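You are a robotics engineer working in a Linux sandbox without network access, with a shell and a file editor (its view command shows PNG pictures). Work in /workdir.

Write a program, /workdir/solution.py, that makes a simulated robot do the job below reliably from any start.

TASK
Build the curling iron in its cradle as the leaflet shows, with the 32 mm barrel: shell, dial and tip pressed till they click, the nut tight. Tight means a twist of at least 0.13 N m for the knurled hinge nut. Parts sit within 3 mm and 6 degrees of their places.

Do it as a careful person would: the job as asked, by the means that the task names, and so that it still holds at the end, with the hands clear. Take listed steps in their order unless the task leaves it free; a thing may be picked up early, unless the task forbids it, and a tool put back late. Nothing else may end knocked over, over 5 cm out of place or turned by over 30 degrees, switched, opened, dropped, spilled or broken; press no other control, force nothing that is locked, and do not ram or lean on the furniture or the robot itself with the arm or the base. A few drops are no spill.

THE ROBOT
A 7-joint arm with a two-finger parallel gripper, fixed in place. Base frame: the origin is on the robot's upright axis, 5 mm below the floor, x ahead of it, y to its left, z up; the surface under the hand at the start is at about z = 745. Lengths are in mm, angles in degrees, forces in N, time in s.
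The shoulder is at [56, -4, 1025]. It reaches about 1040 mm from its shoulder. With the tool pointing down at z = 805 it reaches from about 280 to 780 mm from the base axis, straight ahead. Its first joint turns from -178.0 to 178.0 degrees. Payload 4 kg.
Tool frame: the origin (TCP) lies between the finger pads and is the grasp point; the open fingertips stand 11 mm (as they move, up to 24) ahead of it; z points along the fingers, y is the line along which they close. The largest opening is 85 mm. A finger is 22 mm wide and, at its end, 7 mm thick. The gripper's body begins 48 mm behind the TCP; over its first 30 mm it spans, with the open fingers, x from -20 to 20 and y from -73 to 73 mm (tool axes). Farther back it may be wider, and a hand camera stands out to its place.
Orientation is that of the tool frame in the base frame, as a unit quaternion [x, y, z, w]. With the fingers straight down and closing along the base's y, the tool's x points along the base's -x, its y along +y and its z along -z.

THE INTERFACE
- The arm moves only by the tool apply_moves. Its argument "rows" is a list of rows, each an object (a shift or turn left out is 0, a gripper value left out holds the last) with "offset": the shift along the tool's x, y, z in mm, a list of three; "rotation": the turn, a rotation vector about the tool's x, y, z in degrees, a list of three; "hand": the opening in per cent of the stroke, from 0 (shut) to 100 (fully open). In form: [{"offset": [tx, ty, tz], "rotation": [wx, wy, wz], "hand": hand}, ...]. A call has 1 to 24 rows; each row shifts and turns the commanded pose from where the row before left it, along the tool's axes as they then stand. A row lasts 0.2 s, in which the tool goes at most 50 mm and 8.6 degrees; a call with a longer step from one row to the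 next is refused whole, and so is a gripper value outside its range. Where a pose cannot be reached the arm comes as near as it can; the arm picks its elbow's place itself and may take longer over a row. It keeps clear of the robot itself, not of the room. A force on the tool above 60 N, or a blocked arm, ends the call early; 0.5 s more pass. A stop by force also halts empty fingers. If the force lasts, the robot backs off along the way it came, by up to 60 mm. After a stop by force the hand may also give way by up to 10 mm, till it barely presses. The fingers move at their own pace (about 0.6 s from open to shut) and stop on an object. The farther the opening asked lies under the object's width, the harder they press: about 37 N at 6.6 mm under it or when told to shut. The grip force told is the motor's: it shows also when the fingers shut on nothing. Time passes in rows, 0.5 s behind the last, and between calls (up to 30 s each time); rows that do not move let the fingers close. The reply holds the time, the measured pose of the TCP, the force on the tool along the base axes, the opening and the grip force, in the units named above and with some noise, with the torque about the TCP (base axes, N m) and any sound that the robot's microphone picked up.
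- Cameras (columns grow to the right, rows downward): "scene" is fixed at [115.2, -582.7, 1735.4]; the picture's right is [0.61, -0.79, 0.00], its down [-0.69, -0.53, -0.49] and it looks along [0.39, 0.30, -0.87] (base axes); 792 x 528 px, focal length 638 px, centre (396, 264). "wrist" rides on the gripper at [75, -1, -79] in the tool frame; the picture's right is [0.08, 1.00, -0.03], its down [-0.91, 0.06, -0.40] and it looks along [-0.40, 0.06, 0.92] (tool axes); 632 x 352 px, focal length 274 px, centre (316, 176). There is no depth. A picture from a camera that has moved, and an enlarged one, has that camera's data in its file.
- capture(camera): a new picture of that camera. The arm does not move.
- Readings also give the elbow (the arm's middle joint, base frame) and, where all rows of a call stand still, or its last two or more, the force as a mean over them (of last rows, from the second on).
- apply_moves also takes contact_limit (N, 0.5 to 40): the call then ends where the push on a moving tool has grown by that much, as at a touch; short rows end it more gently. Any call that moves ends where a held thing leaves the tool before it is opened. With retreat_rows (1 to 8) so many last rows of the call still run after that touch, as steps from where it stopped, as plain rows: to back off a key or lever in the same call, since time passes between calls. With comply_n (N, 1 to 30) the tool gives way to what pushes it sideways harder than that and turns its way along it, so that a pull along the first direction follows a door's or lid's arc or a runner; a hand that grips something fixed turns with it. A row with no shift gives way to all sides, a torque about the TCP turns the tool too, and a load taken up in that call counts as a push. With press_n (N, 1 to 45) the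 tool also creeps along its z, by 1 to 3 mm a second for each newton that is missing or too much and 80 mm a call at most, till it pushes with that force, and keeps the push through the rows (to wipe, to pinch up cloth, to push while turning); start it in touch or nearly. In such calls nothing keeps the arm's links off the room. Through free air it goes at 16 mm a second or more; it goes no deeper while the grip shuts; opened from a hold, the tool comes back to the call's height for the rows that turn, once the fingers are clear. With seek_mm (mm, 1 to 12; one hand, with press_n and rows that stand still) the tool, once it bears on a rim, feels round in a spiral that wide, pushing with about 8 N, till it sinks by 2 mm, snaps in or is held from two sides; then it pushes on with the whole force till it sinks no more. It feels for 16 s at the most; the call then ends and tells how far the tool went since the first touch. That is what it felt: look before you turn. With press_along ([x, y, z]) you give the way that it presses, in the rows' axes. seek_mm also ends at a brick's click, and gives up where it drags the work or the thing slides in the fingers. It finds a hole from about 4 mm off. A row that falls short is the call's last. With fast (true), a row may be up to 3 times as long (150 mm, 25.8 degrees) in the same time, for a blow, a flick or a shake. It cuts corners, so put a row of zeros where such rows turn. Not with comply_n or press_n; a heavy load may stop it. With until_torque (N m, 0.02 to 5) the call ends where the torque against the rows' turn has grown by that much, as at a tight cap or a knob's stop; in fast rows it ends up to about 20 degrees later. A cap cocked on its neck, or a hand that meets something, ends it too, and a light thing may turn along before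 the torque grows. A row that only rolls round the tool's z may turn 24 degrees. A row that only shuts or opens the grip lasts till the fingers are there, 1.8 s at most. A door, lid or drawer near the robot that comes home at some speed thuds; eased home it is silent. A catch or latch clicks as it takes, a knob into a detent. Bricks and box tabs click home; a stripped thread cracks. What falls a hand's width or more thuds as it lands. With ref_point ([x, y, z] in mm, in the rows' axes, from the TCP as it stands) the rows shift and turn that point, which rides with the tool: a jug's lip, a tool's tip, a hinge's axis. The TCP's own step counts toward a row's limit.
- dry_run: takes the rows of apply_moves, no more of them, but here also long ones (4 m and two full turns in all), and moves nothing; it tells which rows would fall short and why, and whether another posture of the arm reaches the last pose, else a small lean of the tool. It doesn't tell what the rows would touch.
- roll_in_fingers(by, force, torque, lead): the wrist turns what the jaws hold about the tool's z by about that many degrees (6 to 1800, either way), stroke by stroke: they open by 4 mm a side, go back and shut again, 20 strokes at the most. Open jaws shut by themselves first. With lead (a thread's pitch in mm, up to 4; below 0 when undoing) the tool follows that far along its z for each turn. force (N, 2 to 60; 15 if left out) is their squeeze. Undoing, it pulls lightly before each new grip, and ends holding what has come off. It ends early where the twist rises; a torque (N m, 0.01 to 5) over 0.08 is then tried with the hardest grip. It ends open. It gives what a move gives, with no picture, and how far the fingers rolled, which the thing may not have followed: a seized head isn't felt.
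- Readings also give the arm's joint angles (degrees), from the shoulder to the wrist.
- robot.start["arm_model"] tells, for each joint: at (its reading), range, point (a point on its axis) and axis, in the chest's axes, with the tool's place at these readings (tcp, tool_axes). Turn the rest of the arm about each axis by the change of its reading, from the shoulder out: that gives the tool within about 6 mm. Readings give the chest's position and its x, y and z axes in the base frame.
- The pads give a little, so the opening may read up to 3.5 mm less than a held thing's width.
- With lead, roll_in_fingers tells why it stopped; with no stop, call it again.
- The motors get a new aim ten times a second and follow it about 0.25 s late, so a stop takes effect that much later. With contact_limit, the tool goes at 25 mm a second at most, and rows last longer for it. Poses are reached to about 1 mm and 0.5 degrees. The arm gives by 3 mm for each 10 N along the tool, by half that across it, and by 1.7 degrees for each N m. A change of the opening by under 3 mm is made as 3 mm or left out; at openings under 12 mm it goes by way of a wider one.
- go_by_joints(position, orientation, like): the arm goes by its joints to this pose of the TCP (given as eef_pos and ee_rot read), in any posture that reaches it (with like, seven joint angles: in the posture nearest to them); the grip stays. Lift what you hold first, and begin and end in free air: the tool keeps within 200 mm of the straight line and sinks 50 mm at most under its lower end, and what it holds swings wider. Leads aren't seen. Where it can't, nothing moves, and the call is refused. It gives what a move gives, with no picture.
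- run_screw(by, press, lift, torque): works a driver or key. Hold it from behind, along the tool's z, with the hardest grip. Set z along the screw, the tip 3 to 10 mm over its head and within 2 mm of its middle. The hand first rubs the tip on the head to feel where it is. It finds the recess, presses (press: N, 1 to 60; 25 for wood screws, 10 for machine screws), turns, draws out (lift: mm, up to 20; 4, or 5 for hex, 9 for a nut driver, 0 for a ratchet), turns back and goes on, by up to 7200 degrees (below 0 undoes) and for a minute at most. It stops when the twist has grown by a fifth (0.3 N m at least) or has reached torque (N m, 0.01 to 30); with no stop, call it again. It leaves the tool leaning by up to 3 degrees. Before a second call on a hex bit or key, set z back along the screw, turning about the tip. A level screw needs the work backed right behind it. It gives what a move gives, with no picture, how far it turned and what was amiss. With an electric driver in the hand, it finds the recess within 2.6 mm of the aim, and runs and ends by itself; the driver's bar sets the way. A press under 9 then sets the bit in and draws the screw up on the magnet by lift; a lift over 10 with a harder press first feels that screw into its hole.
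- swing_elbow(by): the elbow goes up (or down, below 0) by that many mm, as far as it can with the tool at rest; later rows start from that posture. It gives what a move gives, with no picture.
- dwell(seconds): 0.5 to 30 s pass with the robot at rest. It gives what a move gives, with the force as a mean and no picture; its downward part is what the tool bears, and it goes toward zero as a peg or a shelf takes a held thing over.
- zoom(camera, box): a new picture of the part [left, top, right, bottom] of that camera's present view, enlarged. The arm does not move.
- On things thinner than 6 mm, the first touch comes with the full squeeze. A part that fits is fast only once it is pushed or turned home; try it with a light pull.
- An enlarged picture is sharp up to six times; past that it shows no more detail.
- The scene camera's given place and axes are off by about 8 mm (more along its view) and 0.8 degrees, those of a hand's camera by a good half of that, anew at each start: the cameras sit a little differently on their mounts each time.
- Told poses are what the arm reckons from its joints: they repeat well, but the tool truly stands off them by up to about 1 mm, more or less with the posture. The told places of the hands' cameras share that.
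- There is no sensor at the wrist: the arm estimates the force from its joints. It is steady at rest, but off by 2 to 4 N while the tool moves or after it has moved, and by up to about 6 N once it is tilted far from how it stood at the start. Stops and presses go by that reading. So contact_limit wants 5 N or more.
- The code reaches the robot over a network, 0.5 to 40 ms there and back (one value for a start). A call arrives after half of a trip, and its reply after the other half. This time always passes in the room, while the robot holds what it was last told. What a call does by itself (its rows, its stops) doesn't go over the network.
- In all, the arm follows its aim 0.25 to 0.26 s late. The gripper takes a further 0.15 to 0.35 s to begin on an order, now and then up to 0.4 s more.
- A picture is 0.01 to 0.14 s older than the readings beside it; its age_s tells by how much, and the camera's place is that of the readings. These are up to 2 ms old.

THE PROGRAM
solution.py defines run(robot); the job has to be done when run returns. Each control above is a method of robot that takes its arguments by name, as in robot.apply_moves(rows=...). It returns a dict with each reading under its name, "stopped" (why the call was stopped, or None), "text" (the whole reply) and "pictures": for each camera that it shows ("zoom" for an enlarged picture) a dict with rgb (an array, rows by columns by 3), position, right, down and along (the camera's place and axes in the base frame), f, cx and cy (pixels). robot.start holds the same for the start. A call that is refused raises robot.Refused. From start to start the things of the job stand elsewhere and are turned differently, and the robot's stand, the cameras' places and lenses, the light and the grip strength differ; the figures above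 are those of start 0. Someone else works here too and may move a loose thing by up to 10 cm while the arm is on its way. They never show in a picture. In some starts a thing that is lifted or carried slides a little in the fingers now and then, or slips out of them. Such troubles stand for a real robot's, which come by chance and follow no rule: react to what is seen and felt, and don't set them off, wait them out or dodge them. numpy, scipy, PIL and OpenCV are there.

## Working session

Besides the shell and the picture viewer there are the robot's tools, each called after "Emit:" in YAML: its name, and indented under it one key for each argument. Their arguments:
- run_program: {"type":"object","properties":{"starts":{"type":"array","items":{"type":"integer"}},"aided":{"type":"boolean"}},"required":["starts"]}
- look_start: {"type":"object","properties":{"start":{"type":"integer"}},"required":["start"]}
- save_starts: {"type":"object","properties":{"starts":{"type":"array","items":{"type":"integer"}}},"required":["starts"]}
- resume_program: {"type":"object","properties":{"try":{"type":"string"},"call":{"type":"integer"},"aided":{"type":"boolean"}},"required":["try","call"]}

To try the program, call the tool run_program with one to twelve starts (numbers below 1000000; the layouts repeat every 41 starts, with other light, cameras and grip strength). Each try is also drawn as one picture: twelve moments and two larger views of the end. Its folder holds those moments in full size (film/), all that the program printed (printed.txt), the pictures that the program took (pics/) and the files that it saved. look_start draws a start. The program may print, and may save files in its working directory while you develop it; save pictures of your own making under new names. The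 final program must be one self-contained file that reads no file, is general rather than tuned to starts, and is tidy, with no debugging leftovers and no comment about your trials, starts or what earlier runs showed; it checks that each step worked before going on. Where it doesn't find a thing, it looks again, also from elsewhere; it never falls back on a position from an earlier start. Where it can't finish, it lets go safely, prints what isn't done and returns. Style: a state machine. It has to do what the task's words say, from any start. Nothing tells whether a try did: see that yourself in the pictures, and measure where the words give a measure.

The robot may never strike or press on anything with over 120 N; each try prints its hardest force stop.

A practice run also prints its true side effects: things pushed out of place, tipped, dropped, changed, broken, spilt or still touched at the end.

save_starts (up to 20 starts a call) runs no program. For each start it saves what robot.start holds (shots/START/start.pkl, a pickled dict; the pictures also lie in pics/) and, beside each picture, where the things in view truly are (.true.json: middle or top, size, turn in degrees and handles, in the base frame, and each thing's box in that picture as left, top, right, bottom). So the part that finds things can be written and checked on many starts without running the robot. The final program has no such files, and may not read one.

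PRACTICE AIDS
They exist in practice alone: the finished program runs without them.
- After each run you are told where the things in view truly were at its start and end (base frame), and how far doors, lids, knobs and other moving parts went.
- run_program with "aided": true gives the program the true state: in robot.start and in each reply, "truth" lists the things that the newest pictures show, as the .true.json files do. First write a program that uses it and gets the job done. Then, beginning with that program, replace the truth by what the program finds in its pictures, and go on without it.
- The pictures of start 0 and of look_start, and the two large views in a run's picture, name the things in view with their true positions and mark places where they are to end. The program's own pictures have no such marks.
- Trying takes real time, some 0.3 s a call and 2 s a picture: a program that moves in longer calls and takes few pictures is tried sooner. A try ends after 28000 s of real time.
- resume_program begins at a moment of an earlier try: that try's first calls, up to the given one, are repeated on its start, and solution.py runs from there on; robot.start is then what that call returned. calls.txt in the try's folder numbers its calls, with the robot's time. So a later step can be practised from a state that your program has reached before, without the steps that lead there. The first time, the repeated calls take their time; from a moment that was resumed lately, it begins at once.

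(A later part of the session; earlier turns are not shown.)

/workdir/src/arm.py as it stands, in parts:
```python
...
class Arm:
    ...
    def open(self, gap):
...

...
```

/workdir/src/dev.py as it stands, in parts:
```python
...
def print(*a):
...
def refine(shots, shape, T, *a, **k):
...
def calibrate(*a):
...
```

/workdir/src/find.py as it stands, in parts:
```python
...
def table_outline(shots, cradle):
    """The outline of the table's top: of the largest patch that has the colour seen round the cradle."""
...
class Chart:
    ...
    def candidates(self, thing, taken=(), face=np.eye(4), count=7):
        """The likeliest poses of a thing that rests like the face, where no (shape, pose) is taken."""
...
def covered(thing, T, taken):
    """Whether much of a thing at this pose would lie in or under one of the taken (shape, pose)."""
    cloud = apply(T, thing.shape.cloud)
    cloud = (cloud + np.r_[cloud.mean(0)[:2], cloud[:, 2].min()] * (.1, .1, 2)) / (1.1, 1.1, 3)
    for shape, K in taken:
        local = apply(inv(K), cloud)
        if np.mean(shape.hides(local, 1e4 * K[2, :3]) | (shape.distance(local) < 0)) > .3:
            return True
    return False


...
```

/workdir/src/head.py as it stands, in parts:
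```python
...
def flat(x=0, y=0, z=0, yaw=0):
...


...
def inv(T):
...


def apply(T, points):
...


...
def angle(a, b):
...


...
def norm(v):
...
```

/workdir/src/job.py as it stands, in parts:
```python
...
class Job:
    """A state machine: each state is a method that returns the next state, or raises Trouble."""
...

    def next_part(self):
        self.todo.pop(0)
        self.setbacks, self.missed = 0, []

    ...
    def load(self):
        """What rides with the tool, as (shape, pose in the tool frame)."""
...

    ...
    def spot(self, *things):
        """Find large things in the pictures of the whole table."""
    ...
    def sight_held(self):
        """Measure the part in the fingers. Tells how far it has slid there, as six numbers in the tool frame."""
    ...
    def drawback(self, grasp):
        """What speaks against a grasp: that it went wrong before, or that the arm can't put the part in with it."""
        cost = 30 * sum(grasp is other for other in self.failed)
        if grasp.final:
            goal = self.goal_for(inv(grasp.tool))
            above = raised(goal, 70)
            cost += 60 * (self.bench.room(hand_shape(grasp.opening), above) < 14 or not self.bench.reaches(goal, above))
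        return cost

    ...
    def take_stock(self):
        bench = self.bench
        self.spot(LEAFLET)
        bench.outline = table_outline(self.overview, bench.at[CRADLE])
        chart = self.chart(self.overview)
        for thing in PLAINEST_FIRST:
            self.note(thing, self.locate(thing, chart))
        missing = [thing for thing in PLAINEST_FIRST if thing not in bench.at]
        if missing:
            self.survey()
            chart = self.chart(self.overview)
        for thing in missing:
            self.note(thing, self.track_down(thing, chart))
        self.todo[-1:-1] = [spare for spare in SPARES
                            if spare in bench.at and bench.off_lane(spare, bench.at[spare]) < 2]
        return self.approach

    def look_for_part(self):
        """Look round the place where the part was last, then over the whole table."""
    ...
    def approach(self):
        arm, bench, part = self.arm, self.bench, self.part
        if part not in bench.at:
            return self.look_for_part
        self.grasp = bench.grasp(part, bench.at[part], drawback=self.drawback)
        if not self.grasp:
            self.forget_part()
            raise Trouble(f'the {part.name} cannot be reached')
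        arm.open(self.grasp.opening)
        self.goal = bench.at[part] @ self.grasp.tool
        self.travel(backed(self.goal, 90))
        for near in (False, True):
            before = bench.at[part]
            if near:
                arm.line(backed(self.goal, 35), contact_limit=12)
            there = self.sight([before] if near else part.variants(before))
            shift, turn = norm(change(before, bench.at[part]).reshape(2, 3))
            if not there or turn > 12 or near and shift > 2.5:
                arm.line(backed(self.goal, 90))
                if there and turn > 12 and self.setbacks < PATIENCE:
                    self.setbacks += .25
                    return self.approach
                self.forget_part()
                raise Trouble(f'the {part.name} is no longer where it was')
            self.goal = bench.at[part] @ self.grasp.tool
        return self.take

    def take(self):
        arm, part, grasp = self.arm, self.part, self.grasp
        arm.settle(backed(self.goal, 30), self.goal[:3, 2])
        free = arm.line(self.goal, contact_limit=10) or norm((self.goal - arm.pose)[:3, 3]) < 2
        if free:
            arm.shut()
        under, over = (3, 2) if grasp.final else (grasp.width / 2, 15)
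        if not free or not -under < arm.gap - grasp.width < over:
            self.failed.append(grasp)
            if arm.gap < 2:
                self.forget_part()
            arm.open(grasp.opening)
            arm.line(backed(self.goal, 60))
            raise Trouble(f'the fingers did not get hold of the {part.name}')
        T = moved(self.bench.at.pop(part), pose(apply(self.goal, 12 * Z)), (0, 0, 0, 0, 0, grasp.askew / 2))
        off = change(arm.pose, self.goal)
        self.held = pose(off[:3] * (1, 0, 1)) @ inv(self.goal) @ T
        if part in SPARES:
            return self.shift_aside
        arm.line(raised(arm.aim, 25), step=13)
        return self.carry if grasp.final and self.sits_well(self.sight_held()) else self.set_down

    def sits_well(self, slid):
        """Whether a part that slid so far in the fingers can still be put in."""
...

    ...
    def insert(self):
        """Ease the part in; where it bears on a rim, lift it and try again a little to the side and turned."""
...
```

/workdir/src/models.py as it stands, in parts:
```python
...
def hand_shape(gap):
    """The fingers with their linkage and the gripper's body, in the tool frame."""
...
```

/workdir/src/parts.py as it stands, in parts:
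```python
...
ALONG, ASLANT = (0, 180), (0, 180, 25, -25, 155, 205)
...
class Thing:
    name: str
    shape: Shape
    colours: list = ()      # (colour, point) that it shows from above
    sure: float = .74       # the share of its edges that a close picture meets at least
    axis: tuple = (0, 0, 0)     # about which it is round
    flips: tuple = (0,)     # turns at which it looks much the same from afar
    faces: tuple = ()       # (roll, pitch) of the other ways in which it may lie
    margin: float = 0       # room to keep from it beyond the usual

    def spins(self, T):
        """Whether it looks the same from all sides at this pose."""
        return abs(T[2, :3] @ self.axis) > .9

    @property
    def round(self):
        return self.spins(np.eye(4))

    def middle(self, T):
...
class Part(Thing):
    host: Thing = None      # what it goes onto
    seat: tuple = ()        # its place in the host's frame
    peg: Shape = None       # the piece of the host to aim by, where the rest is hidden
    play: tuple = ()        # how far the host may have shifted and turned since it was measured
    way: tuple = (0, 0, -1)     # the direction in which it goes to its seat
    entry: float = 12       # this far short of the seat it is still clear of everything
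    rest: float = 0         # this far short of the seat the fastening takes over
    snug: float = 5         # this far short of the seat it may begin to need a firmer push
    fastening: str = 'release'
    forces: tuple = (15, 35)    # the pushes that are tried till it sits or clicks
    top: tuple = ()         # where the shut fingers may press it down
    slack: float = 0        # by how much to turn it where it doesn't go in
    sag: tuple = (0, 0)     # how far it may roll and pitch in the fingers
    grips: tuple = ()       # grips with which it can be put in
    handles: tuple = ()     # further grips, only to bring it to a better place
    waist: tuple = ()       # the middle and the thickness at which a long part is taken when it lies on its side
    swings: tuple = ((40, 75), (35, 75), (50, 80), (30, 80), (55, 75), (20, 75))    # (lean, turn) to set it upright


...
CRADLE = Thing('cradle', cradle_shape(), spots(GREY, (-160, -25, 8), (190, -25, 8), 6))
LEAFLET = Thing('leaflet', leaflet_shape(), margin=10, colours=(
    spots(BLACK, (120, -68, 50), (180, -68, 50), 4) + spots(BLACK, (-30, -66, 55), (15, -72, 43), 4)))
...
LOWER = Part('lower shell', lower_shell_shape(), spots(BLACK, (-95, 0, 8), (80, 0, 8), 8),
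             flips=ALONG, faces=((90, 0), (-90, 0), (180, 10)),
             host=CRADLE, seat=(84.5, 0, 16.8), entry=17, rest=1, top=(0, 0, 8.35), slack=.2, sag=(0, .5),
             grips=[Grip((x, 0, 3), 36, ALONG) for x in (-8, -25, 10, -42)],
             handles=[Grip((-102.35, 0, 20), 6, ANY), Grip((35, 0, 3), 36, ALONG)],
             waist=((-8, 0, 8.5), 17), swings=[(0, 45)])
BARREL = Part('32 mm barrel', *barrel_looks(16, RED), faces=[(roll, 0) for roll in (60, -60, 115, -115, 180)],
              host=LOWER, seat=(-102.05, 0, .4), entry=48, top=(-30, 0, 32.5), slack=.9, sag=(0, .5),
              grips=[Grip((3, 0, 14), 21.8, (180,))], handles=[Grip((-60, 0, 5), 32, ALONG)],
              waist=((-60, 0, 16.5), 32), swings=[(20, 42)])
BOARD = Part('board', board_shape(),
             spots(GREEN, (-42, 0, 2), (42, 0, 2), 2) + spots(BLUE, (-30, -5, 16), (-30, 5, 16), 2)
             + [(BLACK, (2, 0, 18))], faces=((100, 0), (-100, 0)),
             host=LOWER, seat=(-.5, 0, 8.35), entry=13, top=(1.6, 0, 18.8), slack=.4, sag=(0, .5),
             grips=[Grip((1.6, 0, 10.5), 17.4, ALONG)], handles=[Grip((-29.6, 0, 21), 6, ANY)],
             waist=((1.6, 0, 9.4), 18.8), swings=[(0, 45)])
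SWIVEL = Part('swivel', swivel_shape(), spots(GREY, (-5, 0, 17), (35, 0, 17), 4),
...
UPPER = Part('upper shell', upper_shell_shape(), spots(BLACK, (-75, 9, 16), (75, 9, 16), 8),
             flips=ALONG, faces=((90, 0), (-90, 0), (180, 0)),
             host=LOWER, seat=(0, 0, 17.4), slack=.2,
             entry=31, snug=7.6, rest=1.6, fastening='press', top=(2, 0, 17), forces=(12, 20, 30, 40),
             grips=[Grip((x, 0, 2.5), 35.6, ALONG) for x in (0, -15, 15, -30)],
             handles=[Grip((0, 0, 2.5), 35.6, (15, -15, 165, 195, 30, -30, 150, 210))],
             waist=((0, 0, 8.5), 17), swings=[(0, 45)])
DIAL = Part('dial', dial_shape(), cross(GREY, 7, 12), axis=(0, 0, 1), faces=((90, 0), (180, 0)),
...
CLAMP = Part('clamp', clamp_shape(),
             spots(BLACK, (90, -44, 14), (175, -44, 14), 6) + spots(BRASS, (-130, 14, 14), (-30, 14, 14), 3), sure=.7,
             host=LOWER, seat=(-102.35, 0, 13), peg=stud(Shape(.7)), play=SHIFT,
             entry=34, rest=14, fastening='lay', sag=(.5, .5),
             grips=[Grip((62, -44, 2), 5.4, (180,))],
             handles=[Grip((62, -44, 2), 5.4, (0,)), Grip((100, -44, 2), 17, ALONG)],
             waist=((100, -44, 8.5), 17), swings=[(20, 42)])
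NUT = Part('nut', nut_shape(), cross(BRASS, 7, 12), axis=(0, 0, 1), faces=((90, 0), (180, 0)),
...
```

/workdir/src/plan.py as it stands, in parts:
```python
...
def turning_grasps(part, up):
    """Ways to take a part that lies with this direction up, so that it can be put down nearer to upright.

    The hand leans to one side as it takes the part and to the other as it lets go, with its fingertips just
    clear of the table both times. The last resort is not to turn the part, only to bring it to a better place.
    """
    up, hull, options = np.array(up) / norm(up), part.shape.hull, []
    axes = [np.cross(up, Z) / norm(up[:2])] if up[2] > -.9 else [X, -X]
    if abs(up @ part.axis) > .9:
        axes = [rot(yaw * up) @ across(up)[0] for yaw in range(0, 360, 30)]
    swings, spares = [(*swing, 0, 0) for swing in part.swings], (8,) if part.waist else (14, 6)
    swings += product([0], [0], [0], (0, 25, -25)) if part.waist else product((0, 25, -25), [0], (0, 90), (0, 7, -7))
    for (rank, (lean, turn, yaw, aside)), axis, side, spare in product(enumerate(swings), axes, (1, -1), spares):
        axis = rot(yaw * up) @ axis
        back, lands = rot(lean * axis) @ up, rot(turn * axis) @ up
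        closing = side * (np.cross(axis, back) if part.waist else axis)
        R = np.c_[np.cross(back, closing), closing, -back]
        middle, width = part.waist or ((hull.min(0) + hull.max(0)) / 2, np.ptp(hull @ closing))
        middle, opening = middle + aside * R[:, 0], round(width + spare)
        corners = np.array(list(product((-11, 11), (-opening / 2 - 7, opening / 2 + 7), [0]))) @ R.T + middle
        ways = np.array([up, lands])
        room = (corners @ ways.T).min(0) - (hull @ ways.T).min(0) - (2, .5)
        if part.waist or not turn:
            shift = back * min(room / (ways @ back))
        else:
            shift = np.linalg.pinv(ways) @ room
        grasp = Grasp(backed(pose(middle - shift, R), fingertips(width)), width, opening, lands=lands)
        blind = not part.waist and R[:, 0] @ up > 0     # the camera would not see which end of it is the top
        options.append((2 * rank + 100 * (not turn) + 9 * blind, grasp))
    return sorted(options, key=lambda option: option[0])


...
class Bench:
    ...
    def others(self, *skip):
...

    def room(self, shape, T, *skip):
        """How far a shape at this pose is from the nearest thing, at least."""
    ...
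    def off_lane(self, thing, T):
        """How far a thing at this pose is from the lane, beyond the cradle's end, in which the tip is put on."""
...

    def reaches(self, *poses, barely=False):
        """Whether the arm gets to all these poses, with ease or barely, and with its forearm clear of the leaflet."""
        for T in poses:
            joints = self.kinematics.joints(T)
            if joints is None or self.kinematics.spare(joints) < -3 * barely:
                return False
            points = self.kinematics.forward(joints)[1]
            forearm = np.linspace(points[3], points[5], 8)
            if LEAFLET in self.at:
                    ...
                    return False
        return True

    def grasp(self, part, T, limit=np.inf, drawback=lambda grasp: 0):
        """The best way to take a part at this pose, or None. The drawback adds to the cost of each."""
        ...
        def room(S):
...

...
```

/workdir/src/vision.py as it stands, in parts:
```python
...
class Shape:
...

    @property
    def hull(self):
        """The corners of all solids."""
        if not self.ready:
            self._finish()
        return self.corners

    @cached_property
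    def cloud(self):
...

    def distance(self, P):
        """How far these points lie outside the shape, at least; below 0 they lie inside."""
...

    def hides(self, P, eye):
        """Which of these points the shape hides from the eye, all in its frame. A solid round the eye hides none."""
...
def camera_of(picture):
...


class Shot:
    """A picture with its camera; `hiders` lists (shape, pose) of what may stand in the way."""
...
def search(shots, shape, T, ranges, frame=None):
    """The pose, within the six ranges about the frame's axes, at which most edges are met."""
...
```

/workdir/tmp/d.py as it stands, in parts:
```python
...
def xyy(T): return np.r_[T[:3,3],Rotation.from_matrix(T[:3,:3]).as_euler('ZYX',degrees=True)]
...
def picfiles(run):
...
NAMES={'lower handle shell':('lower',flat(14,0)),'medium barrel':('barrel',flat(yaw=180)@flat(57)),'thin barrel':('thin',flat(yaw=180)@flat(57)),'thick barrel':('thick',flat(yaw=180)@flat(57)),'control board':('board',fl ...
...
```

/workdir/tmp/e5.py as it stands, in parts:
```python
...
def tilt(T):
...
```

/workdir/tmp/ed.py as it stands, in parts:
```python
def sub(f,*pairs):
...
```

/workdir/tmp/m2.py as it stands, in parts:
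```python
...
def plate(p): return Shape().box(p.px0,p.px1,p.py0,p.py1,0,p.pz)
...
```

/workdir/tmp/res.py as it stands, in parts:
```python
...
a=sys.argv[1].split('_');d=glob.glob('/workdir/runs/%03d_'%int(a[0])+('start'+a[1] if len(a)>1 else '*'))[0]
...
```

View /workdir/tmp/a.png

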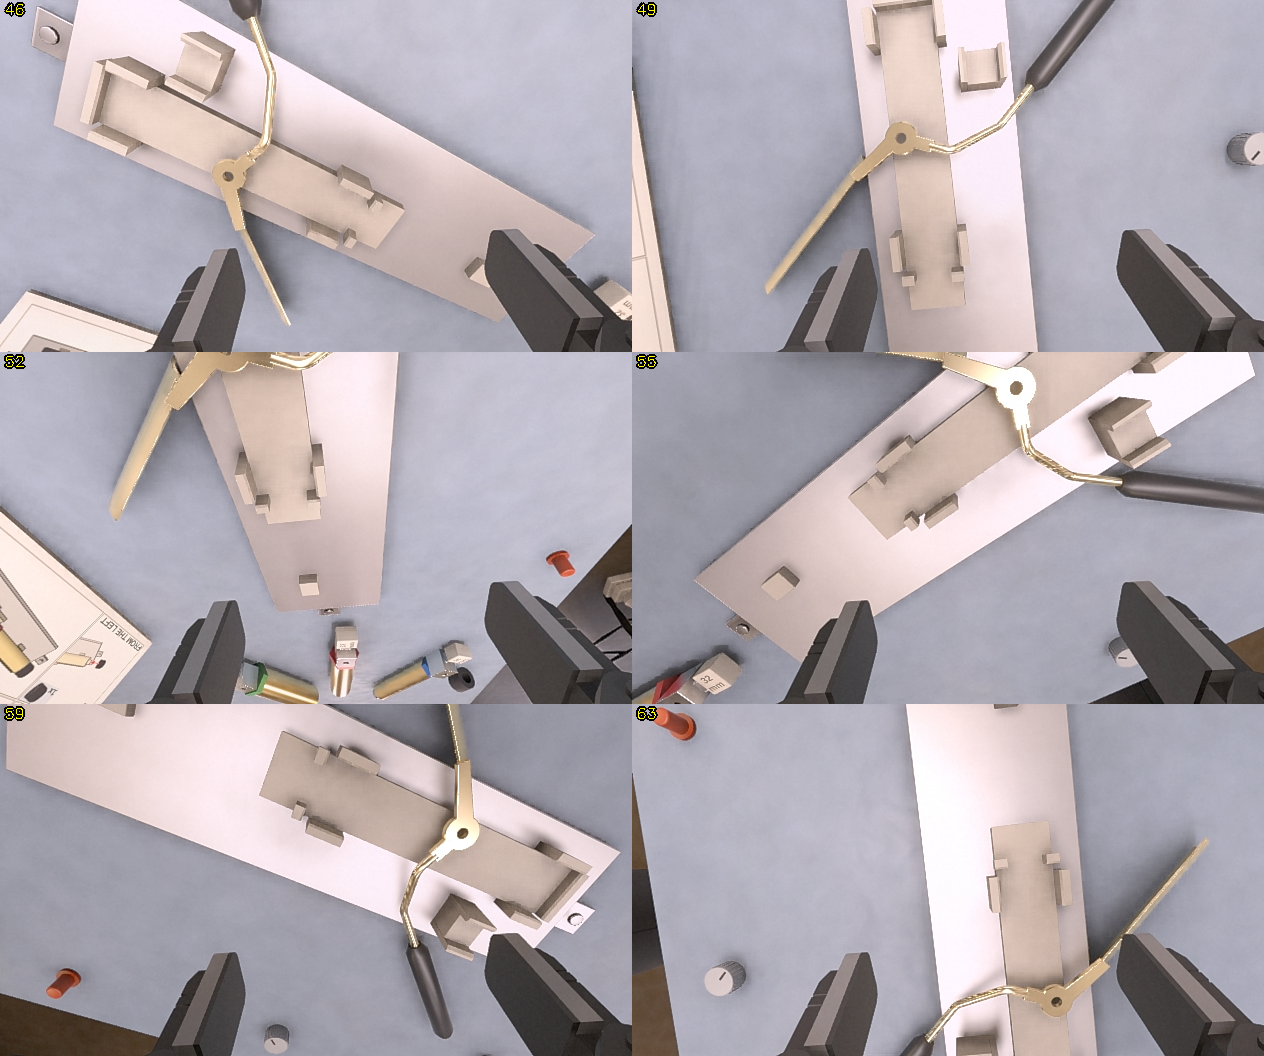

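Emit:
save_starts:
  starts: [40,81,122,163,204,245,286,327]

```text
shots/40: start.pkl, pics/000_scene.true.json, pics/000_wrist.true.json
shots/81: start.pkl, pics/000_scene.true.json, pics/000_wrist.true.json
shots/122: start.pkl, pics/000_scene.true.json, pics/000_wrist.true.json
shots/163: start.pkl, pics/000_scene.true.json, pics/000_wrist.true.json
shots/204: start.pkl, pics/000_scene.true.json, pics/000_wrist.true.json
shots/245: start.pkl, pics/000_scene.true.json, pics/000_wrist.true.json
shots/286: start.pkl, pics/000_scene.true.json, pics/000_wrist.true.json
shots/327: start.pkl, pics/000_scene.true.json, pics/000_wrist.true.json
```

```bash
cd /workdir && cat build.sh tmp/res.py tmp/ed.py tmp/lg.sh; cat > tmp/q70.py <<'E'
exec(open('/workdir/tmp/d.py').read())
for s in (40,81,122,163,204,245,286,327):
    for cam in('scene','wrist'):
        t=json.load(open(f'/workdir/shots/{s}/pics/000_{cam}.true.json'))
        t=t if isinstance(t,list) else t['things']
        c=[x for x in t if 'clamp' in x['name']]
        if c: print(s,{k:v for k,v in c[0].items() if k in('centre','yaw','foot_top_z')});break
f,byc=picfiles('078_40')
def sh(c):
    p=json.load(open(byc[c]+'.json'));p['rgb']=cv2.imread(byc[c]+'.png')[...,::-1];return p
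start=pickle.load(open('/workdir/shots/40/start.pkl','rb'))
class R: pass
r=R();r.start=start;j=Job(r);a=j.arm
def shot(c,gap=0):
    p=sh(c);return Shot(p,a.camera_fix,[(hand_shape(gap),camera_of(p)@inv(a.mount))])
j.overview=[shot(c) for c in byc if c<=41]
j.spot(CRADLE,LEAFLET);bench=j.bench
T = search(j.overview, CRADLE.shape, bench.at[CRADLE], (8, 8, 12, 0, 0, 1.5))
bench.at[CRADLE] = refine(j.overview, CRADLE.shape, T, (9, 9, 9, 0, 0, 2), widths=(3, 2, 1)).pose
S=[shot(c,85) for c in byc if c>41][:8]
T,fix,share=calibrate(S,CRADLE.shape,bench.at[CRADLE],a.camera_fix);print(share,xyy(T))
a.camera_fix,bench.table,bench.at[CRADLE]=fix,T[2,3],T
j.spot(LEAFLET);bench.outline=table_outline(j.overview,T)
chart=j.chart(j.overview)
K=flat(548,-163,bench.table,-145)@NAMES['iron clamp'][1];print('true',xyy(K))
for taken in ((),bench.others(CLAMP)):
    print([xyy(c)[:4] for c in chart.candidates(CLAMP,taken)])
cloud = apply(K, CLAMP.shape.cloud)
cloud = (cloud + np.r_[cloud.mean(0)[:2], cloud[:, 2].min()] * (.1, .1, 2)) / (1.1, 1.1, 3)
local=apply(inv(T),cloud);print(np.mean(CRADLE.shape.hides(local,1e4*T[2,:3])|(CRADLE.shape.distance(local)<0)),bench.room(CLAMP.shape,K))
pickle.dump(dict(at={t.name:v for t,v in bench.at.items()},K=K,fix=fix,outline=bench.outline),open('/workdir/tmp/s40.pkl','wb'))
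E
python3 tmp/q70.py
```

```text
#!/bin/sh
cd /workdir/src && cat head.py vision.py models.py find.py parts.py arm.py plan.py job.py "$@" > ../solution.py
# res.py RUN STATE PARTNAME [k] [extra files]: build a solution that resumes there
import sys,pickle,glob,os,base64,zlib
a=sys.argv[1].split('_');d=glob.glob('/workdir/runs/%03d_'%int(a[0])+('start'+a[1] if len(a)>1 else '*'))[0]
S=[s for s in pickle.load(open(d+'/snaps.pkl','rb')) if s['state']==sys.argv[2] and sys.argv[3] in (s['todo']+['end'])[0]]
rest=sys.argv[4:];k=int(rest.pop(0)) if rest and rest[0].lstrip('-').isdigit() else 0
S=S[k]
open('/workdir/tmp/_res.py','w').write("\nimport base64,zlib\nRESUME = pickle.loads(zlib.decompress(base64.b64decode(%r)))\n"%base64.b64encode(zlib.compress(pickle.dumps(S))))
os.system('/workdir/build.sh dev.py ../tmp/_res.py '+' '.join('../'+r for r in rest));print(os.path.basename(d),S['n'])
def sub(f,*pairs):
    p='/workdir/src/%s.py'%f if '/' not in f else f
    s=open(p).read()
    for a,b in zip(pairs[::2],pairs[1::2]):
        if isinstance(a,tuple):
            i=s.index(a[0]);j=s.index(a[1],i+1) if a[1] else len(s);s=s[:i]+b+s[j:]
        else:
            assert s.count(a)==1,(s.count(a),a);s=s.replace(a,b)
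    open(p,'w').write(s)
#!/bin/sh
# lg.sh RUN_START 'from regex' N
d=$(echo $1 | sed 's/_/_start/'); awk "/$2/{f=1} f" /workdir/runs/$d/log.txt | head -${3:-30} | sed 's/stopped in row/r/; s/apply //; s/  */ /g' | cut -c1-150
40 {'centre': [548.0, -163.0, 757.0], 'yaw': -145.0, 'foot_top_z': [738.0, 776.0]}
81 {'centre': [548.0, -164.0, 757.0], 'yaw': -145.0, 'foot_top_z': [738.0, 776.0]}
122 {'centre': [548.0, -164.0, 757.0], 'yaw': -145.0, 'foot_top_z': [738.0, 776.0]}
163 {'centre': [548.0, -164.0, 757.0], 'yaw': -145.0, 'foot_top_z': [738.0, 776.0]}
204 {'centre': [548.0, -164.0, 757.0], 'yaw': -145.0, 'foot_top_z': [738.0, 776.0]}
245 {'centre': [548.0, -164.0, 757.0], 'yaw': -145.0, 'foot_top_z': [738.0, 776.0]}
286 {'centre': [548.0, -164.0, 757.0], 'yaw': -145.0, 'foot_top_z': [738.0, 776.0]}
327 {'centre': [548.0, -164.0, 757.0], 'yaw': -145.0, 'foot_top_z': [738.0, 776.0]}
1.0 [ 581.41  -77.23  742.3  -100.46   -0.     -0.  ]
true [ 576.3  -163.32  742.3  -145.      0.      0.  ]
[array([ 574.62, -164.21,  742.37, -144.75]), array([ 594.39, -156.09,  742.25, -146.65]), array([ 550.52, -186.41,  742.23, -146.9 ]), array([ 360.36, -714.61,  742.12,   -9.34]), array([ 681.95, -350.34,  742.28, -116.63]), array([ 287.12, -699.84,  742.25,   -7.86]), array([ 315.07, -705.19,  742.26,   -8.29])]
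[array([ 360.36, -714.61,  742.12,   -9.34]), array([ 681.95, -350.34,  742.28, -116.63]), array([ 388.91, -719.13,  742.16,   -9.  ]), array([ 456.69, -730.36,  742.17,   -8.15]), array([ 287.12, -699.84,  742.25,   -7.86]), array([ 728.67, -273.43,  742.31, -100.01]), array([ 315.07, -705.19,  742.26,   -8.29]), array([ 489.17, -736.15,  742.15,   -8.25]), array([ 735.83, -326.29,  742.34,  -85.79]), array([ 519.58, -535.46,  742.37,   71.97]), array([ 434.55, -727.33,  742.03,   -9.06]), array([ 591.66, -359.55,  742.3 ,  -81.88]), array([ 624.87, -363.75,  742.33, -101.82]), array([ 267.69, -697.  ,  742.23,   -7.59]), array([ 235.73, -438.06,  742.07,  -88.71]), array([ 311.67, -275.3 ,  742.28,   44.69]), array([ 690.73, -318.23,  742.29, -111.52]), array([ 243.39, -395.46,  742.42,  -89.1 ]), array([ 726.33, -296.01,  742.26,  -88.09]), array([ 606.89, -341.58,  742.3 ,  -82.29]), array([ 647.82, -329.54,  742.3 , -103.72])]
0.4408352668213457 -2.200000966098611
```

```bash
cd /workdir && cp -r src src_bak10 && cat > tmp/e38.py <<'E'
import sys; sys.path.insert(0,'/workdir/tmp')
from ed import sub
sub('find',"(shape.distance(local) < 0)) > .3:","(shape.distance(local) < 0)) > thing.overlap:")
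sub('parts',
"""    margin: float = 0       # room to keep from it beyond the usual
""","""    margin: float = 0       # room to keep from it beyond the usual
    overlap: float = .3     # the share of it that may reach over another thing
""",
"    waist: tuple = ()       # the middle and the thickness at which a long part is taken when it lies on its side",
"    waist: tuple = ()       # where a long part is taken when it lies on another face",
"flips=ALONG, faces=((90, 0), (-90, 0), (180, 10)),","flips=ALONG, faces=((90, 0), (-90, 0), (115, 0), (-115, 0), (180, 10)),",
"waist=((-8, 0, 8.5), 17), swings=[(0, 45)])","waist=(-8, 0, 8.5), swings=[(0, 45), (25, 70)])",
"waist=((-60, 0, 16.5), 32)","waist=(-60, 0, 16.5)",
"waist=((1.6, 0, 9.4), 18.8), swings=[(0, 45)]","waist=(1.6, 0, 9.4), swings=[(0, 45), (10, 55)]",
"waist=((0, 0, 8.5), 17)","waist=(0, 0, 8.5)",
"waist=((100, -44, 8.5), 17)","waist=(100, -44, 8.5)",
"(-30, 14, 14), 3), sure=.7,\n","(-30, 14, 14), 3),\n             sure=.7, overlap=.6,\n")
sub('plan',
"""    up, hull, options = np.array(up) / norm(up), part.shape.hull, []
""","""    up, hull, options = np.array(up) / norm(up), part.shape.hull, []
    centre = np.array(part.waist or (hull.min(0) + hull.max(0)) / 2)
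    gripped = part.shape.cloud[abs(part.shape.cloud[:, 0] - centre[0]) < 12] if part.waist else hull
""",
"""        middle, width = part.waist or ((hull.min(0) + hull.max(0)) / 2, np.ptp(hull @ closing))
        middle, opening = middle + aside * R[:, 0], round(width + spare)
""","""        middle, width = centre + aside * R[:, 0], np.ptp(gripped @ closing)
        opening = round(width + spare)
""",
"options.append((2 * rank + 100 * (not turn) + 9 * blind, grasp))","options.append((2 * rank + 100 * (not turn) + 9 * blind + width * bool(part.waist), grasp))",
"""    def reaches(self, *poses""","""    def spans_cradle(self, thing):
        \"\"\"Whether a thing reaches over the cradle's plate.\"\"\"
        local = apply(inv(self.at[CRADLE]) @ self.at[thing], thing.shape.cloud)
        return CRADLE.shape.distance(local * (1, 1, 0) + 7.5 * Z).min() < 0

    def reaches(self, *poses""")
sub('job',
"""    def next_part(self):
""","""    @property
    def early(self):
        \"\"\"Whether the part is taken before its turn, only to put it aside.\"\"\"
        return self.part in self.todo[1:]

    def next_part(self):
""",
"        if grasp.final:\n            goal","        if grasp.final and not self.early:\n            goal",
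"""bench.off_lane(spare, bench.at[spare]) < 2]
""","""bench.off_lane(spare, bench.at[spare]) < 2]
        if CLAMP in bench.at and bench.spans_cradle(CLAMP):
            self.todo.insert(0, CLAMP)
""",
"""            return self.look_for_part
        self.grasp =""","""            return self.look_for_part
        if self.early and not bench.spans_cradle(part):
            self.next_part()
            return self.approach
        self.grasp =""",
"        return self.carry if grasp.final and self.sits_well(self.sight_held()) else self.set_down",
"        return self.carry if grasp.final and not self.early and self.sits_well(self.sight_held()) else self.set_down")
E
python3 tmp/e38.py; grep -n "cloud" src/vision.py; cat > tmp/q71.py <<'E'
exec(open('/workdir/tmp/d.py').read())
seen={}
for f in sorted(glob.glob('/workdir/runs/0[4-7]*/snaps.pkl')):
    s=int(f.split('start')[1].split('/')[0])%41
    S=[x for x in pickle.load(open(f,'rb')) if x['state']=='approach' and x['todo'][0].startswith('lower')]
    if S and 'clamp' in S[0]['at']: seen[s]=S[0]['at']
for s,at in sorted(seen.items()):
    local=apply(inv(at['cradle'])@at['clamp'],CLAMP.shape.cloud)
    print(s,round(CRADLE.shape.distance(local*(1,1,0)+7.5*Z).min(),1),end=' | ')
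print()
for part in (LOWER,UPPER,BOARD,BARREL):
    for T in part.tumbled:
        print(part.name,round(tilt(T)),[(round(c),round(g.width,1),g.opening,round(tilt(T@g.tool)),round(angle(g.lands,Z))) for c,g in turning_grasps(part,tuple(T[2,:3].round(2)))[::2]][:4])
E
python3 tmp/q71.py
```

```text
106:    def cloud(self):
0 88.0 | 1 69.5 | 2 129.9 | 3 78.3 | 4 94.5 | 5 46.5 | 6 101.5 | 7 10.6 | 8 84.4 | 9 84.2 | 10 48.1 | 11 56.5 | 12 38.7 | 13 53.8 | 14 31.1 | 15 61.5 | 16 5.8 | 17 47.5 | 18 31.0 | 19 124.9 | 20 28.6 | 21 131.7 | 22 33.5 | 23 91.2 | 24 39.2 | 25 70.3 | 26 18.5 | 27 93.6 | 28 68.6 | 29 -0.5 | 30 79.1 | 31 34.5 | 32 64.8 | 33 89.7 | 34 40.3 | 35 85.2 | 36 64.9 | 37 63.0 | 38 89.2 | 39 31.5 | 
lower shell 90 [(17, np.float64(17.0), 25, 180, 45), (32, np.float64(29.5), 38, 155, 20), (121, np.float64(17.0), 25, 180, 90), (123, np.float64(17.0), 25, 180, 90)]
lower shell 90 [(17, np.float64(17.0), 25, 180, 45), (32, np.float64(29.5), 38, 155, 20), (121, np.float64(17.0), 25, 180, 90), (123, np.float64(17.0), 25, 180, 90)]
lower shell 115 [(19, np.float64(17.1), 25, 155, 45), (29, np.float64(29.4), 37, 180, 70), (133, np.float64(29.4), 37, 180, 115), (135, np.float64(29.4), 37, 180, 115)]
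lower shell 115 [(19, np.float64(17.1), 25, 155, 45), (29, np.float64(29.4), 37, 180, 70), (133, np.float64(29.4), 37, 180, 115), (135, np.float64(29.4), 37, 180, 115)]
lower shell 170 [(35, np.float64(35.5), 43, 180, 134), (35, np.float64(35.5), 43, 180, 134), (40, np.float64(37.9), 46, 155, 110), (40, np.float64(37.9), 46, 155, 110)]
upper shell 90 [(10, np.float64(9.7), 18, 180, 45), (112, np.float64(9.7), 18, 180, 90), (114, np.float64(9.7), 18, 180, 90), (116, np.float64(9.7), 18, 180, 90)]
upper shell 90 [(10, np.float64(9.7), 18, 180, 45), (112, np.float64(9.7), 18, 180, 90), (114, np.float64(9.7), 18, 180, 90), (116, np.float64(9.7), 18, 180, 90)]
upper shell 180 [(36, np.float64(36.0), 44, 180, 135), (36, np.float64(36.0), 44, 180, 135), (138, np.float64(36.0), 44, 180, 180), (138, np.float64(36.0), 44, 180, 180)]
board 100 [(21, np.float64(18.9), 27, 170, 45), (22, np.float64(22.0), 30, 180, 55), (126, np.float64(22.0), 30, 180, 100), (128, np.float64(22.0), 30, 180, 100)]
board 100 [(21, np.float64(18.9), 27, 170, 45), (22, np.float64(22.0), 30, 180, 55), (126, np.float64(22.0), 30, 180, 100), (128, np.float64(22.0), 30, 180, 100)]
32 mm barrel 60 [(25, np.float64(24.7), 33, 160, 18), (118, np.float64(16.2), 24, 180, 60), (120, np.float64(16.2), 24, 180, 60), (122, np.float64(16.2), 24, 180, 60)]
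32 mm barrel 60 [(24, np.float64(24.3), 32, 160, 18), (118, np.float64(15.7), 24, 180, 60), (120, np.float64(15.7), 24, 180, 60), (122, np.float64(15.7), 24, 180, 60)]
32 mm barrel 115 [(2, np.float64(2.3), 10, 160, 73), (115, np.float64(13.1), 21, 180, 115), (117, np.float64(13.1), 21, 180, 115), (119, np.float64(13.1), 21, 180, 115)]
32 mm barrel 115 [(3, np.float64(3.0), 11, 160, 73), (116, np.float64(13.7), 22, 180, 115), (118, np.float64(13.7), 22, 180, 115), (120, np.float64(13.7), 22, 180, 115)]
32 mm barrel 180 [(30, np.float64(30.0), 38, 160, 138), (30, np.float64(30.2), 38, 160, 138), (134, np.float64(32.0), 40, 180, 180), (134, np.float64(32.0), 40, 180, 180)]
```

```bash
cd /workdir && cat src/vision.py
```

```text
# ---------------------------------------------------------------- shapes

class Shape:
    """A rigid thing as convex solids with their edges, for matching against pictures."""

    def __init__(self, spacing=2.0):
        self.spacing = spacing
        self.solids, self.cones, self.corners = [], [], []
        self.points, self.tangents, self.sides = [], [], []
        self.ready = False

    def _edge(self, a, b, n1, n2):
        length = norm(b - a)
        if length > 1.4:
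            n = max(1, int(length / self.spacing + .37))
            self.points += list(a + np.outer((np.arange(n) + .5) / n, b - a))
            self.tangents += [(b - a) / length] * n
            self.sides += [(n1, n2)] * n

    def prism(self, outline, lo, hi, axis=2, at=np.eye(4), edges=True):
        """A convex outline, drawn out from lo to hi along one axis."""
        ends = [apply(at, np.insert(np.array(outline, float), axis, h, 1)) for h in (lo, hi)]
        up, middle = at[:3, axis], ends[0].mean(0)
        normals = np.cross(np.roll(ends[0], -1, 0) - ends[0], up)
        normals /= norm(normals)[:, None]
        normals *= np.sign((ends[0][0] - middle) @ normals[0])
        planes = [np.r_[n, n @ p] for n, p in zip(normals, ends[0])]
        self.solids.append(np.array(planes + [np.r_[-up, -up @ ends[0][0]], np.r_[up, up @ ends[1][0]]]))
        self.corners += [*ends[0], *ends[1]]
        for i in range(len(normals) if edges else 0):
            self._edge(ends[0][i], ends[1][i], normals[i], normals[i - 1])
            for end, n in zip(ends, (-up, up)):
                self._edge(end[i - 1], end[i], normals[i - 1], n)
        return self

    def box(self, x0, x1, y0, y1, z0, z1, **more):
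        x0, x1, y0, y1 = *sorted((x0, x1)), *sorted((y0, y1))
        return self.prism([(x0, y0), (x1, y0), (x1, y1), (x0, y1)], z0, z1, **more)

    def ring(self, centre, axis, radius):
        """A circle that shows on a surface, such as the rim of a hole."""
        u, v = across(np.array(axis, float))
        n = max(12, int(2 * np.pi * radius / self.spacing + .37))
        for a in np.arange(n) * 2 * np.pi / n:
            self.points.append(np.array(centre) + radius * (np.cos(a) * u + np.sin(a) * v))
            self.tangents.append(np.cos(a) * v - np.sin(a) * u)
            self.sides.append((np.zeros(3), np.zeros(3)))
        return self

    def line(self, *points):
        """A chain of edges that show on a surface."""
            self._edge(np.array(a, float), np.array(b, float), np.zeros(3), np.zeros(3))
        return self

    def mark(self, x0, x1, y0, y1, z):
        return self.line((x0, y0, z), (x1, y0, z), (x1, y1, z), (x0, y1, z), (x0, y0, z))

    def lathe(self, origin, axis, profile, rims=True):
        """A turned solid; the profile lists (distance along the axis, radius)."""
        origin, axis = np.array(origin, float), np.array(axis, float) / norm(axis)
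        u, v = across(axis)
        a = np.arange(12) * np.pi / 6
        radial = np.outer(np.cos(a), u) + np.outer(np.sin(a), v)
        for (h0, r0), (h1, r1) in zip(profile, profile[1:]):
            if h1 > h0:
                normals = radial * (h1 - h0) + axis * (r0 - r1)
                normals /= norm(normals)[:, None]
                foot = origin + h0 * axis
                offsets = np.sum(normals * (foot + .965 * r0 * radial), 1)
                caps = [np.r_[-axis, -axis @ foot], np.r_[axis, axis @ foot + h1 - h0]]
                self.solids.append(np.vstack([np.c_[normals, offsets], caps]))
                self.cones.append((origin, axis, h0, r0, h1, r1))
        for h, r in profile:
            self.corners += list(origin + h * axis + r * radial)
            if rims:
                self.ring(origin + h * axis, axis, r)
        return self

    def rod(self, a, b, radius):
        d = np.subtract(b, a)
        return self.lathe(a, d, [(0, radius), (norm(d), radius)], rims=False)

    def _finish(self):
        """Pack the solids, and drop edges that lie in a flat joint of two of them."""
        self.planes = np.tile([0., 0, 0, 1e6], (len(self.solids), max(map(len, self.solids)), 1))
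        for slot, planes in zip(self.planes, self.solids):
            slot[:len(planes)] = planes
        self.corners, self.ready = np.array(self.corners), True
        self.points, self.tangents = np.reshape(self.points, (-1, 3)), np.reshape(self.tangents, (-1, 3))
        n1, n2 = np.reshape(self.sides, (-1, 2, 3)).transpose(1, 0, 2)
        lean = np.sum(n1 * n2, 1)[:, None]
        back1, back2 = n2 - lean * n1, n1 - lean * n2
        beyond = [self.distance(self.points + .2 * d) < 0 for d in (back1 - .5 * n1, back2 - .5 * n2, n1 + n2)]
        self.keep = ~((beyond[0] ^ beyond[1]) & ~beyond[2]) & (lean[:, 0] < .9)

    @property
    def hull(self):
        """The corners of all solids."""
        if not self.ready:
            self._finish()
        return self.corners

    @cached_property
    def cloud(self):
        """Points on all corners and along the edges."""
        return np.vstack([self.hull, self.edges(1e4 * (Z + .01))[0][::3]])

    def distance(self, P):
        """How far these points lie outside the shape, at least; below 0 they lie inside."""
        if not self.ready:
            self._finish()
        beyond = P @ self.planes[..., :3].reshape(-1, 3).T - self.planes[..., 3].ravel()
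        return beyond.reshape(len(P), *self.planes.shape[:2]).max(2).min(1)

    def hides(self, P, eye):
        """Which of these points the shape hides from the eye, all in its frame. A solid round the eye hides none."""
        if not self.ready:
            self._finish()
        N = self.planes[..., :3].reshape(-1, 3).astype(np.float32)
        room = (self.planes[..., 3].ravel() - .12 - N @ eye).astype(np.float32)
        rate = (P - eye).astype(np.float32) @ N.T
        rate[rate == 0] = 1e-9
        t = (room / rate).reshape(len(P), *self.planes.shape[:2])
        leaving = (rate > 0).reshape(t.shape)
        entry = np.where(leaving, 0, t).max(2)
        return ((entry > 0) & (entry < np.where(leaving, t, 1).min(2))).any(1)

    def edges(self, eye):
        """Points and directions of all sharp edges and of the outlines seen from the eye."""
        if not self.ready:
            self._finish()
        P, D = [self.points[self.keep]], [self.tangents[self.keep]]
        for origin, axis, h0, r0, h1, r1 in self.cones:
            h = (eye - origin) @ axis
            u = eye - origin - h * axis
            c = (r0 + (r1 - r0) * (h - h0) / (h1 - h0)) / max(norm(u), 1e-6)
            if abs(c) < .95:
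                u /= norm(u)
                n = max(1, int((h1 - h0) / self.spacing + .37))
                for side in (-1, 1):
                    w = c * u + side * np.sqrt(1 - c * c) * np.cross(axis, u)
                    a, b = origin + h0 * axis + r0 * w, origin + h1 * axis + r1 * w
                    P.append(a + np.outer((np.arange(n) + .5) / n, b - a))
                    D.append(np.tile((b - a) / norm(b - a), (n, 1)))
        return np.vstack(P), np.vstack(D)


def across(axis):
    u = np.cross(axis, (1, 0, 0) if abs(axis[0]) < .8 else (0, 1, 0))
    u /= norm(u)
    return u, np.cross(axis, u)


# ---------------------------------------------------------------- pictures and matching

def camera_of(picture):
    axes = np.array([picture['right'], picture['down'], picture['along']]).T
    return pose(picture['position'], Rotation.from_matrix(axes).as_matrix())


class Shot:
    """A picture with its camera; `hiders` lists (shape, pose) of what may stand in the way."""

    def __init__(self, picture, fix=np.eye(4), hiders=()):
        self.rgb = np.asarray(picture['rgb'])
        self.told = camera_of(picture)
        self.cam = self.told @ fix
        self.f, self.centre = picture['f'], np.array([picture['cx'], picture['cy']]) - .5
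        self.size = np.array(self.rgb.shape[1::-1])
        self.hiders = list(hiders)

    def project(self, P):
        Q = apply(inv(self.cam), P)
        return self.centre + self.f * Q[..., :2] / np.maximum(Q[..., 2:], 1)

    def shows(self, P, margin=3):
        uv = self.project(P)
        seen = (uv > margin).all(1) & (uv < self.size - 1 - margin).all(1)
        for shape, T in self.hiders:
            seen[seen] = ~shape.hides(apply(inv(T), P[seen]), apply(inv(T), self.cam[:3, 3]))
        return seen

    def sample(self, uv, blur):
        """The colours at these pixels, in the picture blurred by so many pixels."""
        where = np.float32(uv).reshape(-1, *uv.shape[-2:])
        picture = cv2.GaussianBlur(np.float32(self.rgb), (0, 0), blur)
        found = cv2.remap(picture, where, None, cv2.INTER_LINEAR, borderMode=cv2.BORDER_REPLICATE)
        return found.reshape(*uv.shape[:-1], 3)


class Edges:
    """The visible edge points of a shape in one shot, and the contrast found across each of them.

    Offsets are in mm at the point's distance. `grad` is the offset's change for a shift of the point.
    """

    def __init__(self, shot, shape, T, reach, most=600):
        eye = apply(inv(T), shot.cam[:3, 3])
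        P, D = shape.edges(eye)
        index = np.flatnonzero(shot.shows(apply(T, P)))
        index = index[::max(1, len(index) // (2 * most))]
        index = index[~shape.hides(P[index], eye)]
        ray = P[index] - eye
        index = index[norm(np.cross(ray, D[index])) > .2 * norm(ray)]
        self.index, self.n = index, len(index)
        self.P, D = apply(T, P[index]), D[index] @ T[:3, :3].T
        self.uv = shot.project(self.P)
        along = shot.project(self.P + .1 * D) - self.uv
        along /= norm(along)[:, None]
        self.normal = along[:, ::-1] * (1, -1)
        Q = apply(inv(shot.cam), self.P)
        self.grad = np.c_[self.normal, -np.sum(self.normal * Q[:, :2], 1) / Q[:, 2]] @ shot.cam[:3, :3].T
        self.scale = shot.f / Q[:, 2]
        self.pixel = 1 / np.median(self.scale) if self.n else 1.
        self.step = max(self.pixel / 2, reach / 24)
        self.half = int(np.ceil(max(reach, 5 * self.pixel) / self.step)) + 2
        self.rise = self.contrast = np.zeros((self.n, 2 * self.half + 1), np.float32)
        if self.n:
            s = np.arange(-self.half - 1, self.half + 2) * self.step
            uv = self.uv[:, None] + (self.normal * self.scale[:, None])[:, None] * s[:, None]
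            blur = max(.5, .7 * self.step / self.pixel)
            side_by_side = [uv + k * max(1, blur) * along[:, None] for k in (-2.4, -1.2, 0, 1.2, 2.4)]
            line = shot.sample(np.array(side_by_side), blur).mean(0)
            self.rise = norm(line[:, 2:] - line[:, :-2]) / np.sqrt(line[:, 1:-1].mean(2) + 15)
            self.contrast = self.rise / max(2.5 * np.percentile(self.rise, 30), .12)

    def jacobian(self, frame):
        """Offsets per mm and per degree of the shape's motion along and about the frame's axes."""
        turn = np.cross(self.P - frame[:3, 3], self.grad) * np.pi / 180
        return np.c_[self.grad @ frame[:3, :3], turn @ frame[:3, :3]]

    def peaks(self):
        """The contrast where it stands out from its surroundings, scaled to 0..1."""
        around = cv2.blur(self.contrast, (9, 1), borderType=cv2.BORDER_REPLICATE)
        return np.maximum(self.contrast - around, 0) / (self.contrast + 1.5)

    def nearest(self, expected, width):
        """The best edge near each point's expected offset: its offset, its weight, and if it plainly lies there."""
        c = self.contrast
        left, mid, right = c[:, :-2], c[:, 1:-1], c[:, 2:]
        top = (mid >= left) & (mid > right) & (mid > 1)
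        fraction = .5 * (left - right) / np.where(top, left - 2 * mid + right, -1e9)
        offset = (np.arange(1 - self.half, self.half) + fraction) * self.step
        worth = top * mid / (mid + 3) * np.exp(-.5 * ((offset - np.reshape(expected, (-1, 1))) / width) ** 2)
        best = np.arange(self.n), worth.argmax(1)
        plain = (worth[best] > .2) & (self.rise[:, 1:-1][best] > .33)
        return offset[best], worth[best], plain & (abs(offset[best] - expected) < .28 + 1.2 * self.pixel)


def search(shots, shape, T, ranges, frame=None):
    """The pose, within the six ranges about the frame's axes, at which most edges are met."""
    frame = T if frame is None else frame
    ranges = np.array(ranges, float)
    lever = np.r_[1, 1, 1, [norm(np.ptp(shape.hull, axis=0)) / 2 * np.pi / 180] * 3]
    reach = min(norm((ranges * lever)[:3]) + (ranges * lever)[3:].max(), 30)
    sets = [e for e in (Edges(s, shape, T, reach, 400 // len(shots)) for s in shots) if e.n]
    if not sets:
        return T
    step = 1.3 * np.mean([e.step for e in sets])
    while np.prod(2 * np.ceil(ranges * lever / step) + 1) > 30000:
        step *= 1.1
    axes = [np.linspace(-r, r, 2 * int(np.ceil(r * k / step)) + 1) for r, k in zip(ranges, lever)]
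    grid = np.stack(np.meshgrid(*axes), -1).reshape(-1, 6).astype(np.float32)
    total = np.zeros(len(grid))
    for e in sets:
        worth = cv2.GaussianBlur(e.peaks(), (7, 1), .5 * step / e.step)
        worth[:, [0, -1]] = 0
        for row, J in zip(worth, (e.jacobian(frame) / e.step).astype(np.float32)):
            total += row.take((grid @ J + e.half + .5).astype(np.int32), mode='clip')
    return moved(T, frame, grid[total.argmax()].astype(float))


Fit = namedtuple('Fit', 'pose share count information')


def refine(shots, shape, T, free, frame=None, prior=None, widths=(1.2, .6, .3)):
    """Pull the pose onto the nearest edges. `free` tells how far it may stray from the prior on each axis.

    Gives the pose, the share of the edge points that were met, their count, and how firmly they hold it.
    """
    frame = T if frame is None else frame
    prior = T if prior is None else prior
    H = hold = np.diag(1 / np.maximum(free, 1e-4) ** 2)
    for width in widths:
        sets = [e for e in (Edges(s, shape, T, 3 * width + 1) for s in shots) if e.n]
        if sum(e.n for e in sets) < 8:
            return Fit(T, 0., 0, hold)
        off, d = change(prior, T, frame), np.zeros(6)
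        for _ in range(5):
            H, g, met = hold.copy(), -hold @ off, []
            for e in sets:
                J = e.jacobian(frame)
                offset, worth, there = e.nearest(J @ d, max(width, 1.3 * e.pixel))
                weight = worth / (.3 + e.pixel) ** 2
                H += (J.T * weight) @ J
                g += (J.T * weight) @ offset
                met.append(there)
            d = np.linalg.solve(H, g)
        T, met = moved(T, frame, d), np.concatenate(met)
    return Fit(T, met.mean(), len(met), H)


def fit_alone(shot, shape, T):
    """The fit of a level thing in one shot, whose camera may be well off its given place."""
    fit = Fit(T, 0, 0, None)
    for reach in (2, 7, 16, 4):
        if fit.share < .93:
            start = search([shot], shape, T if reach > 4 else fit.pose, reach * np.array([1, 1, 1, 0, 0, .1]))
            fit = max(refine([shot], shape, start, (9, 9, 9, 1, 1, 1), T), fit, key=lambda fit: fit.share)
    return fit


def calibrate(shots, shape, T, fix):
    """How the camera truly sits on the hand, from shots of one level thing taken from all sides.

    Gives the thing's pose, the camera's correction and the share of the shots that agree with both.
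    """
    def misfit(v):
        true = moved(T, T, np.r_[v[6:9], 0, 0, v[9]])
        rows = [weight @ change(fit.pose, moved(true, shot.cam, -v[:6]), T)
                for shot, fit, weight in zip(shots, fits, weights)]
        return np.r_[np.ravel(rows), (change(np.eye(4), fix) + v[:6]) / (6, 6, 6, .6, .6, .6)]

    for _ in range(9):
        for shot in shots:
            shot.cam = shot.told @ fix
        fits = [fit_alone(shot, shape, T) for shot in shots]
        best = max(fit.share for fit in fits)
        spreads = [np.linalg.inv(fit.information) + np.diag(np.repeat([.3, .03], 3) * 1e3 ** (best - fit.share)) ** 2
                   for fit in fits]
        weights = [np.linalg.cholesky(np.linalg.inv(spread)).T for spread in spreads]
        v = least_squares(misfit, np.zeros(10), loss='soft_l1', f_scale=2).x
        T, fix = moved(T, T, np.r_[v[6:9], 0, 0, v[9]]), fix @ pose(v[:3], rot(v[3:6]))
        if norm(v) < .5:
            break
    return T, fix, np.mean([fit.share > .6 and norm((fit.pose - T)[:3, 3]) < 2.5 for fit in fits])
```

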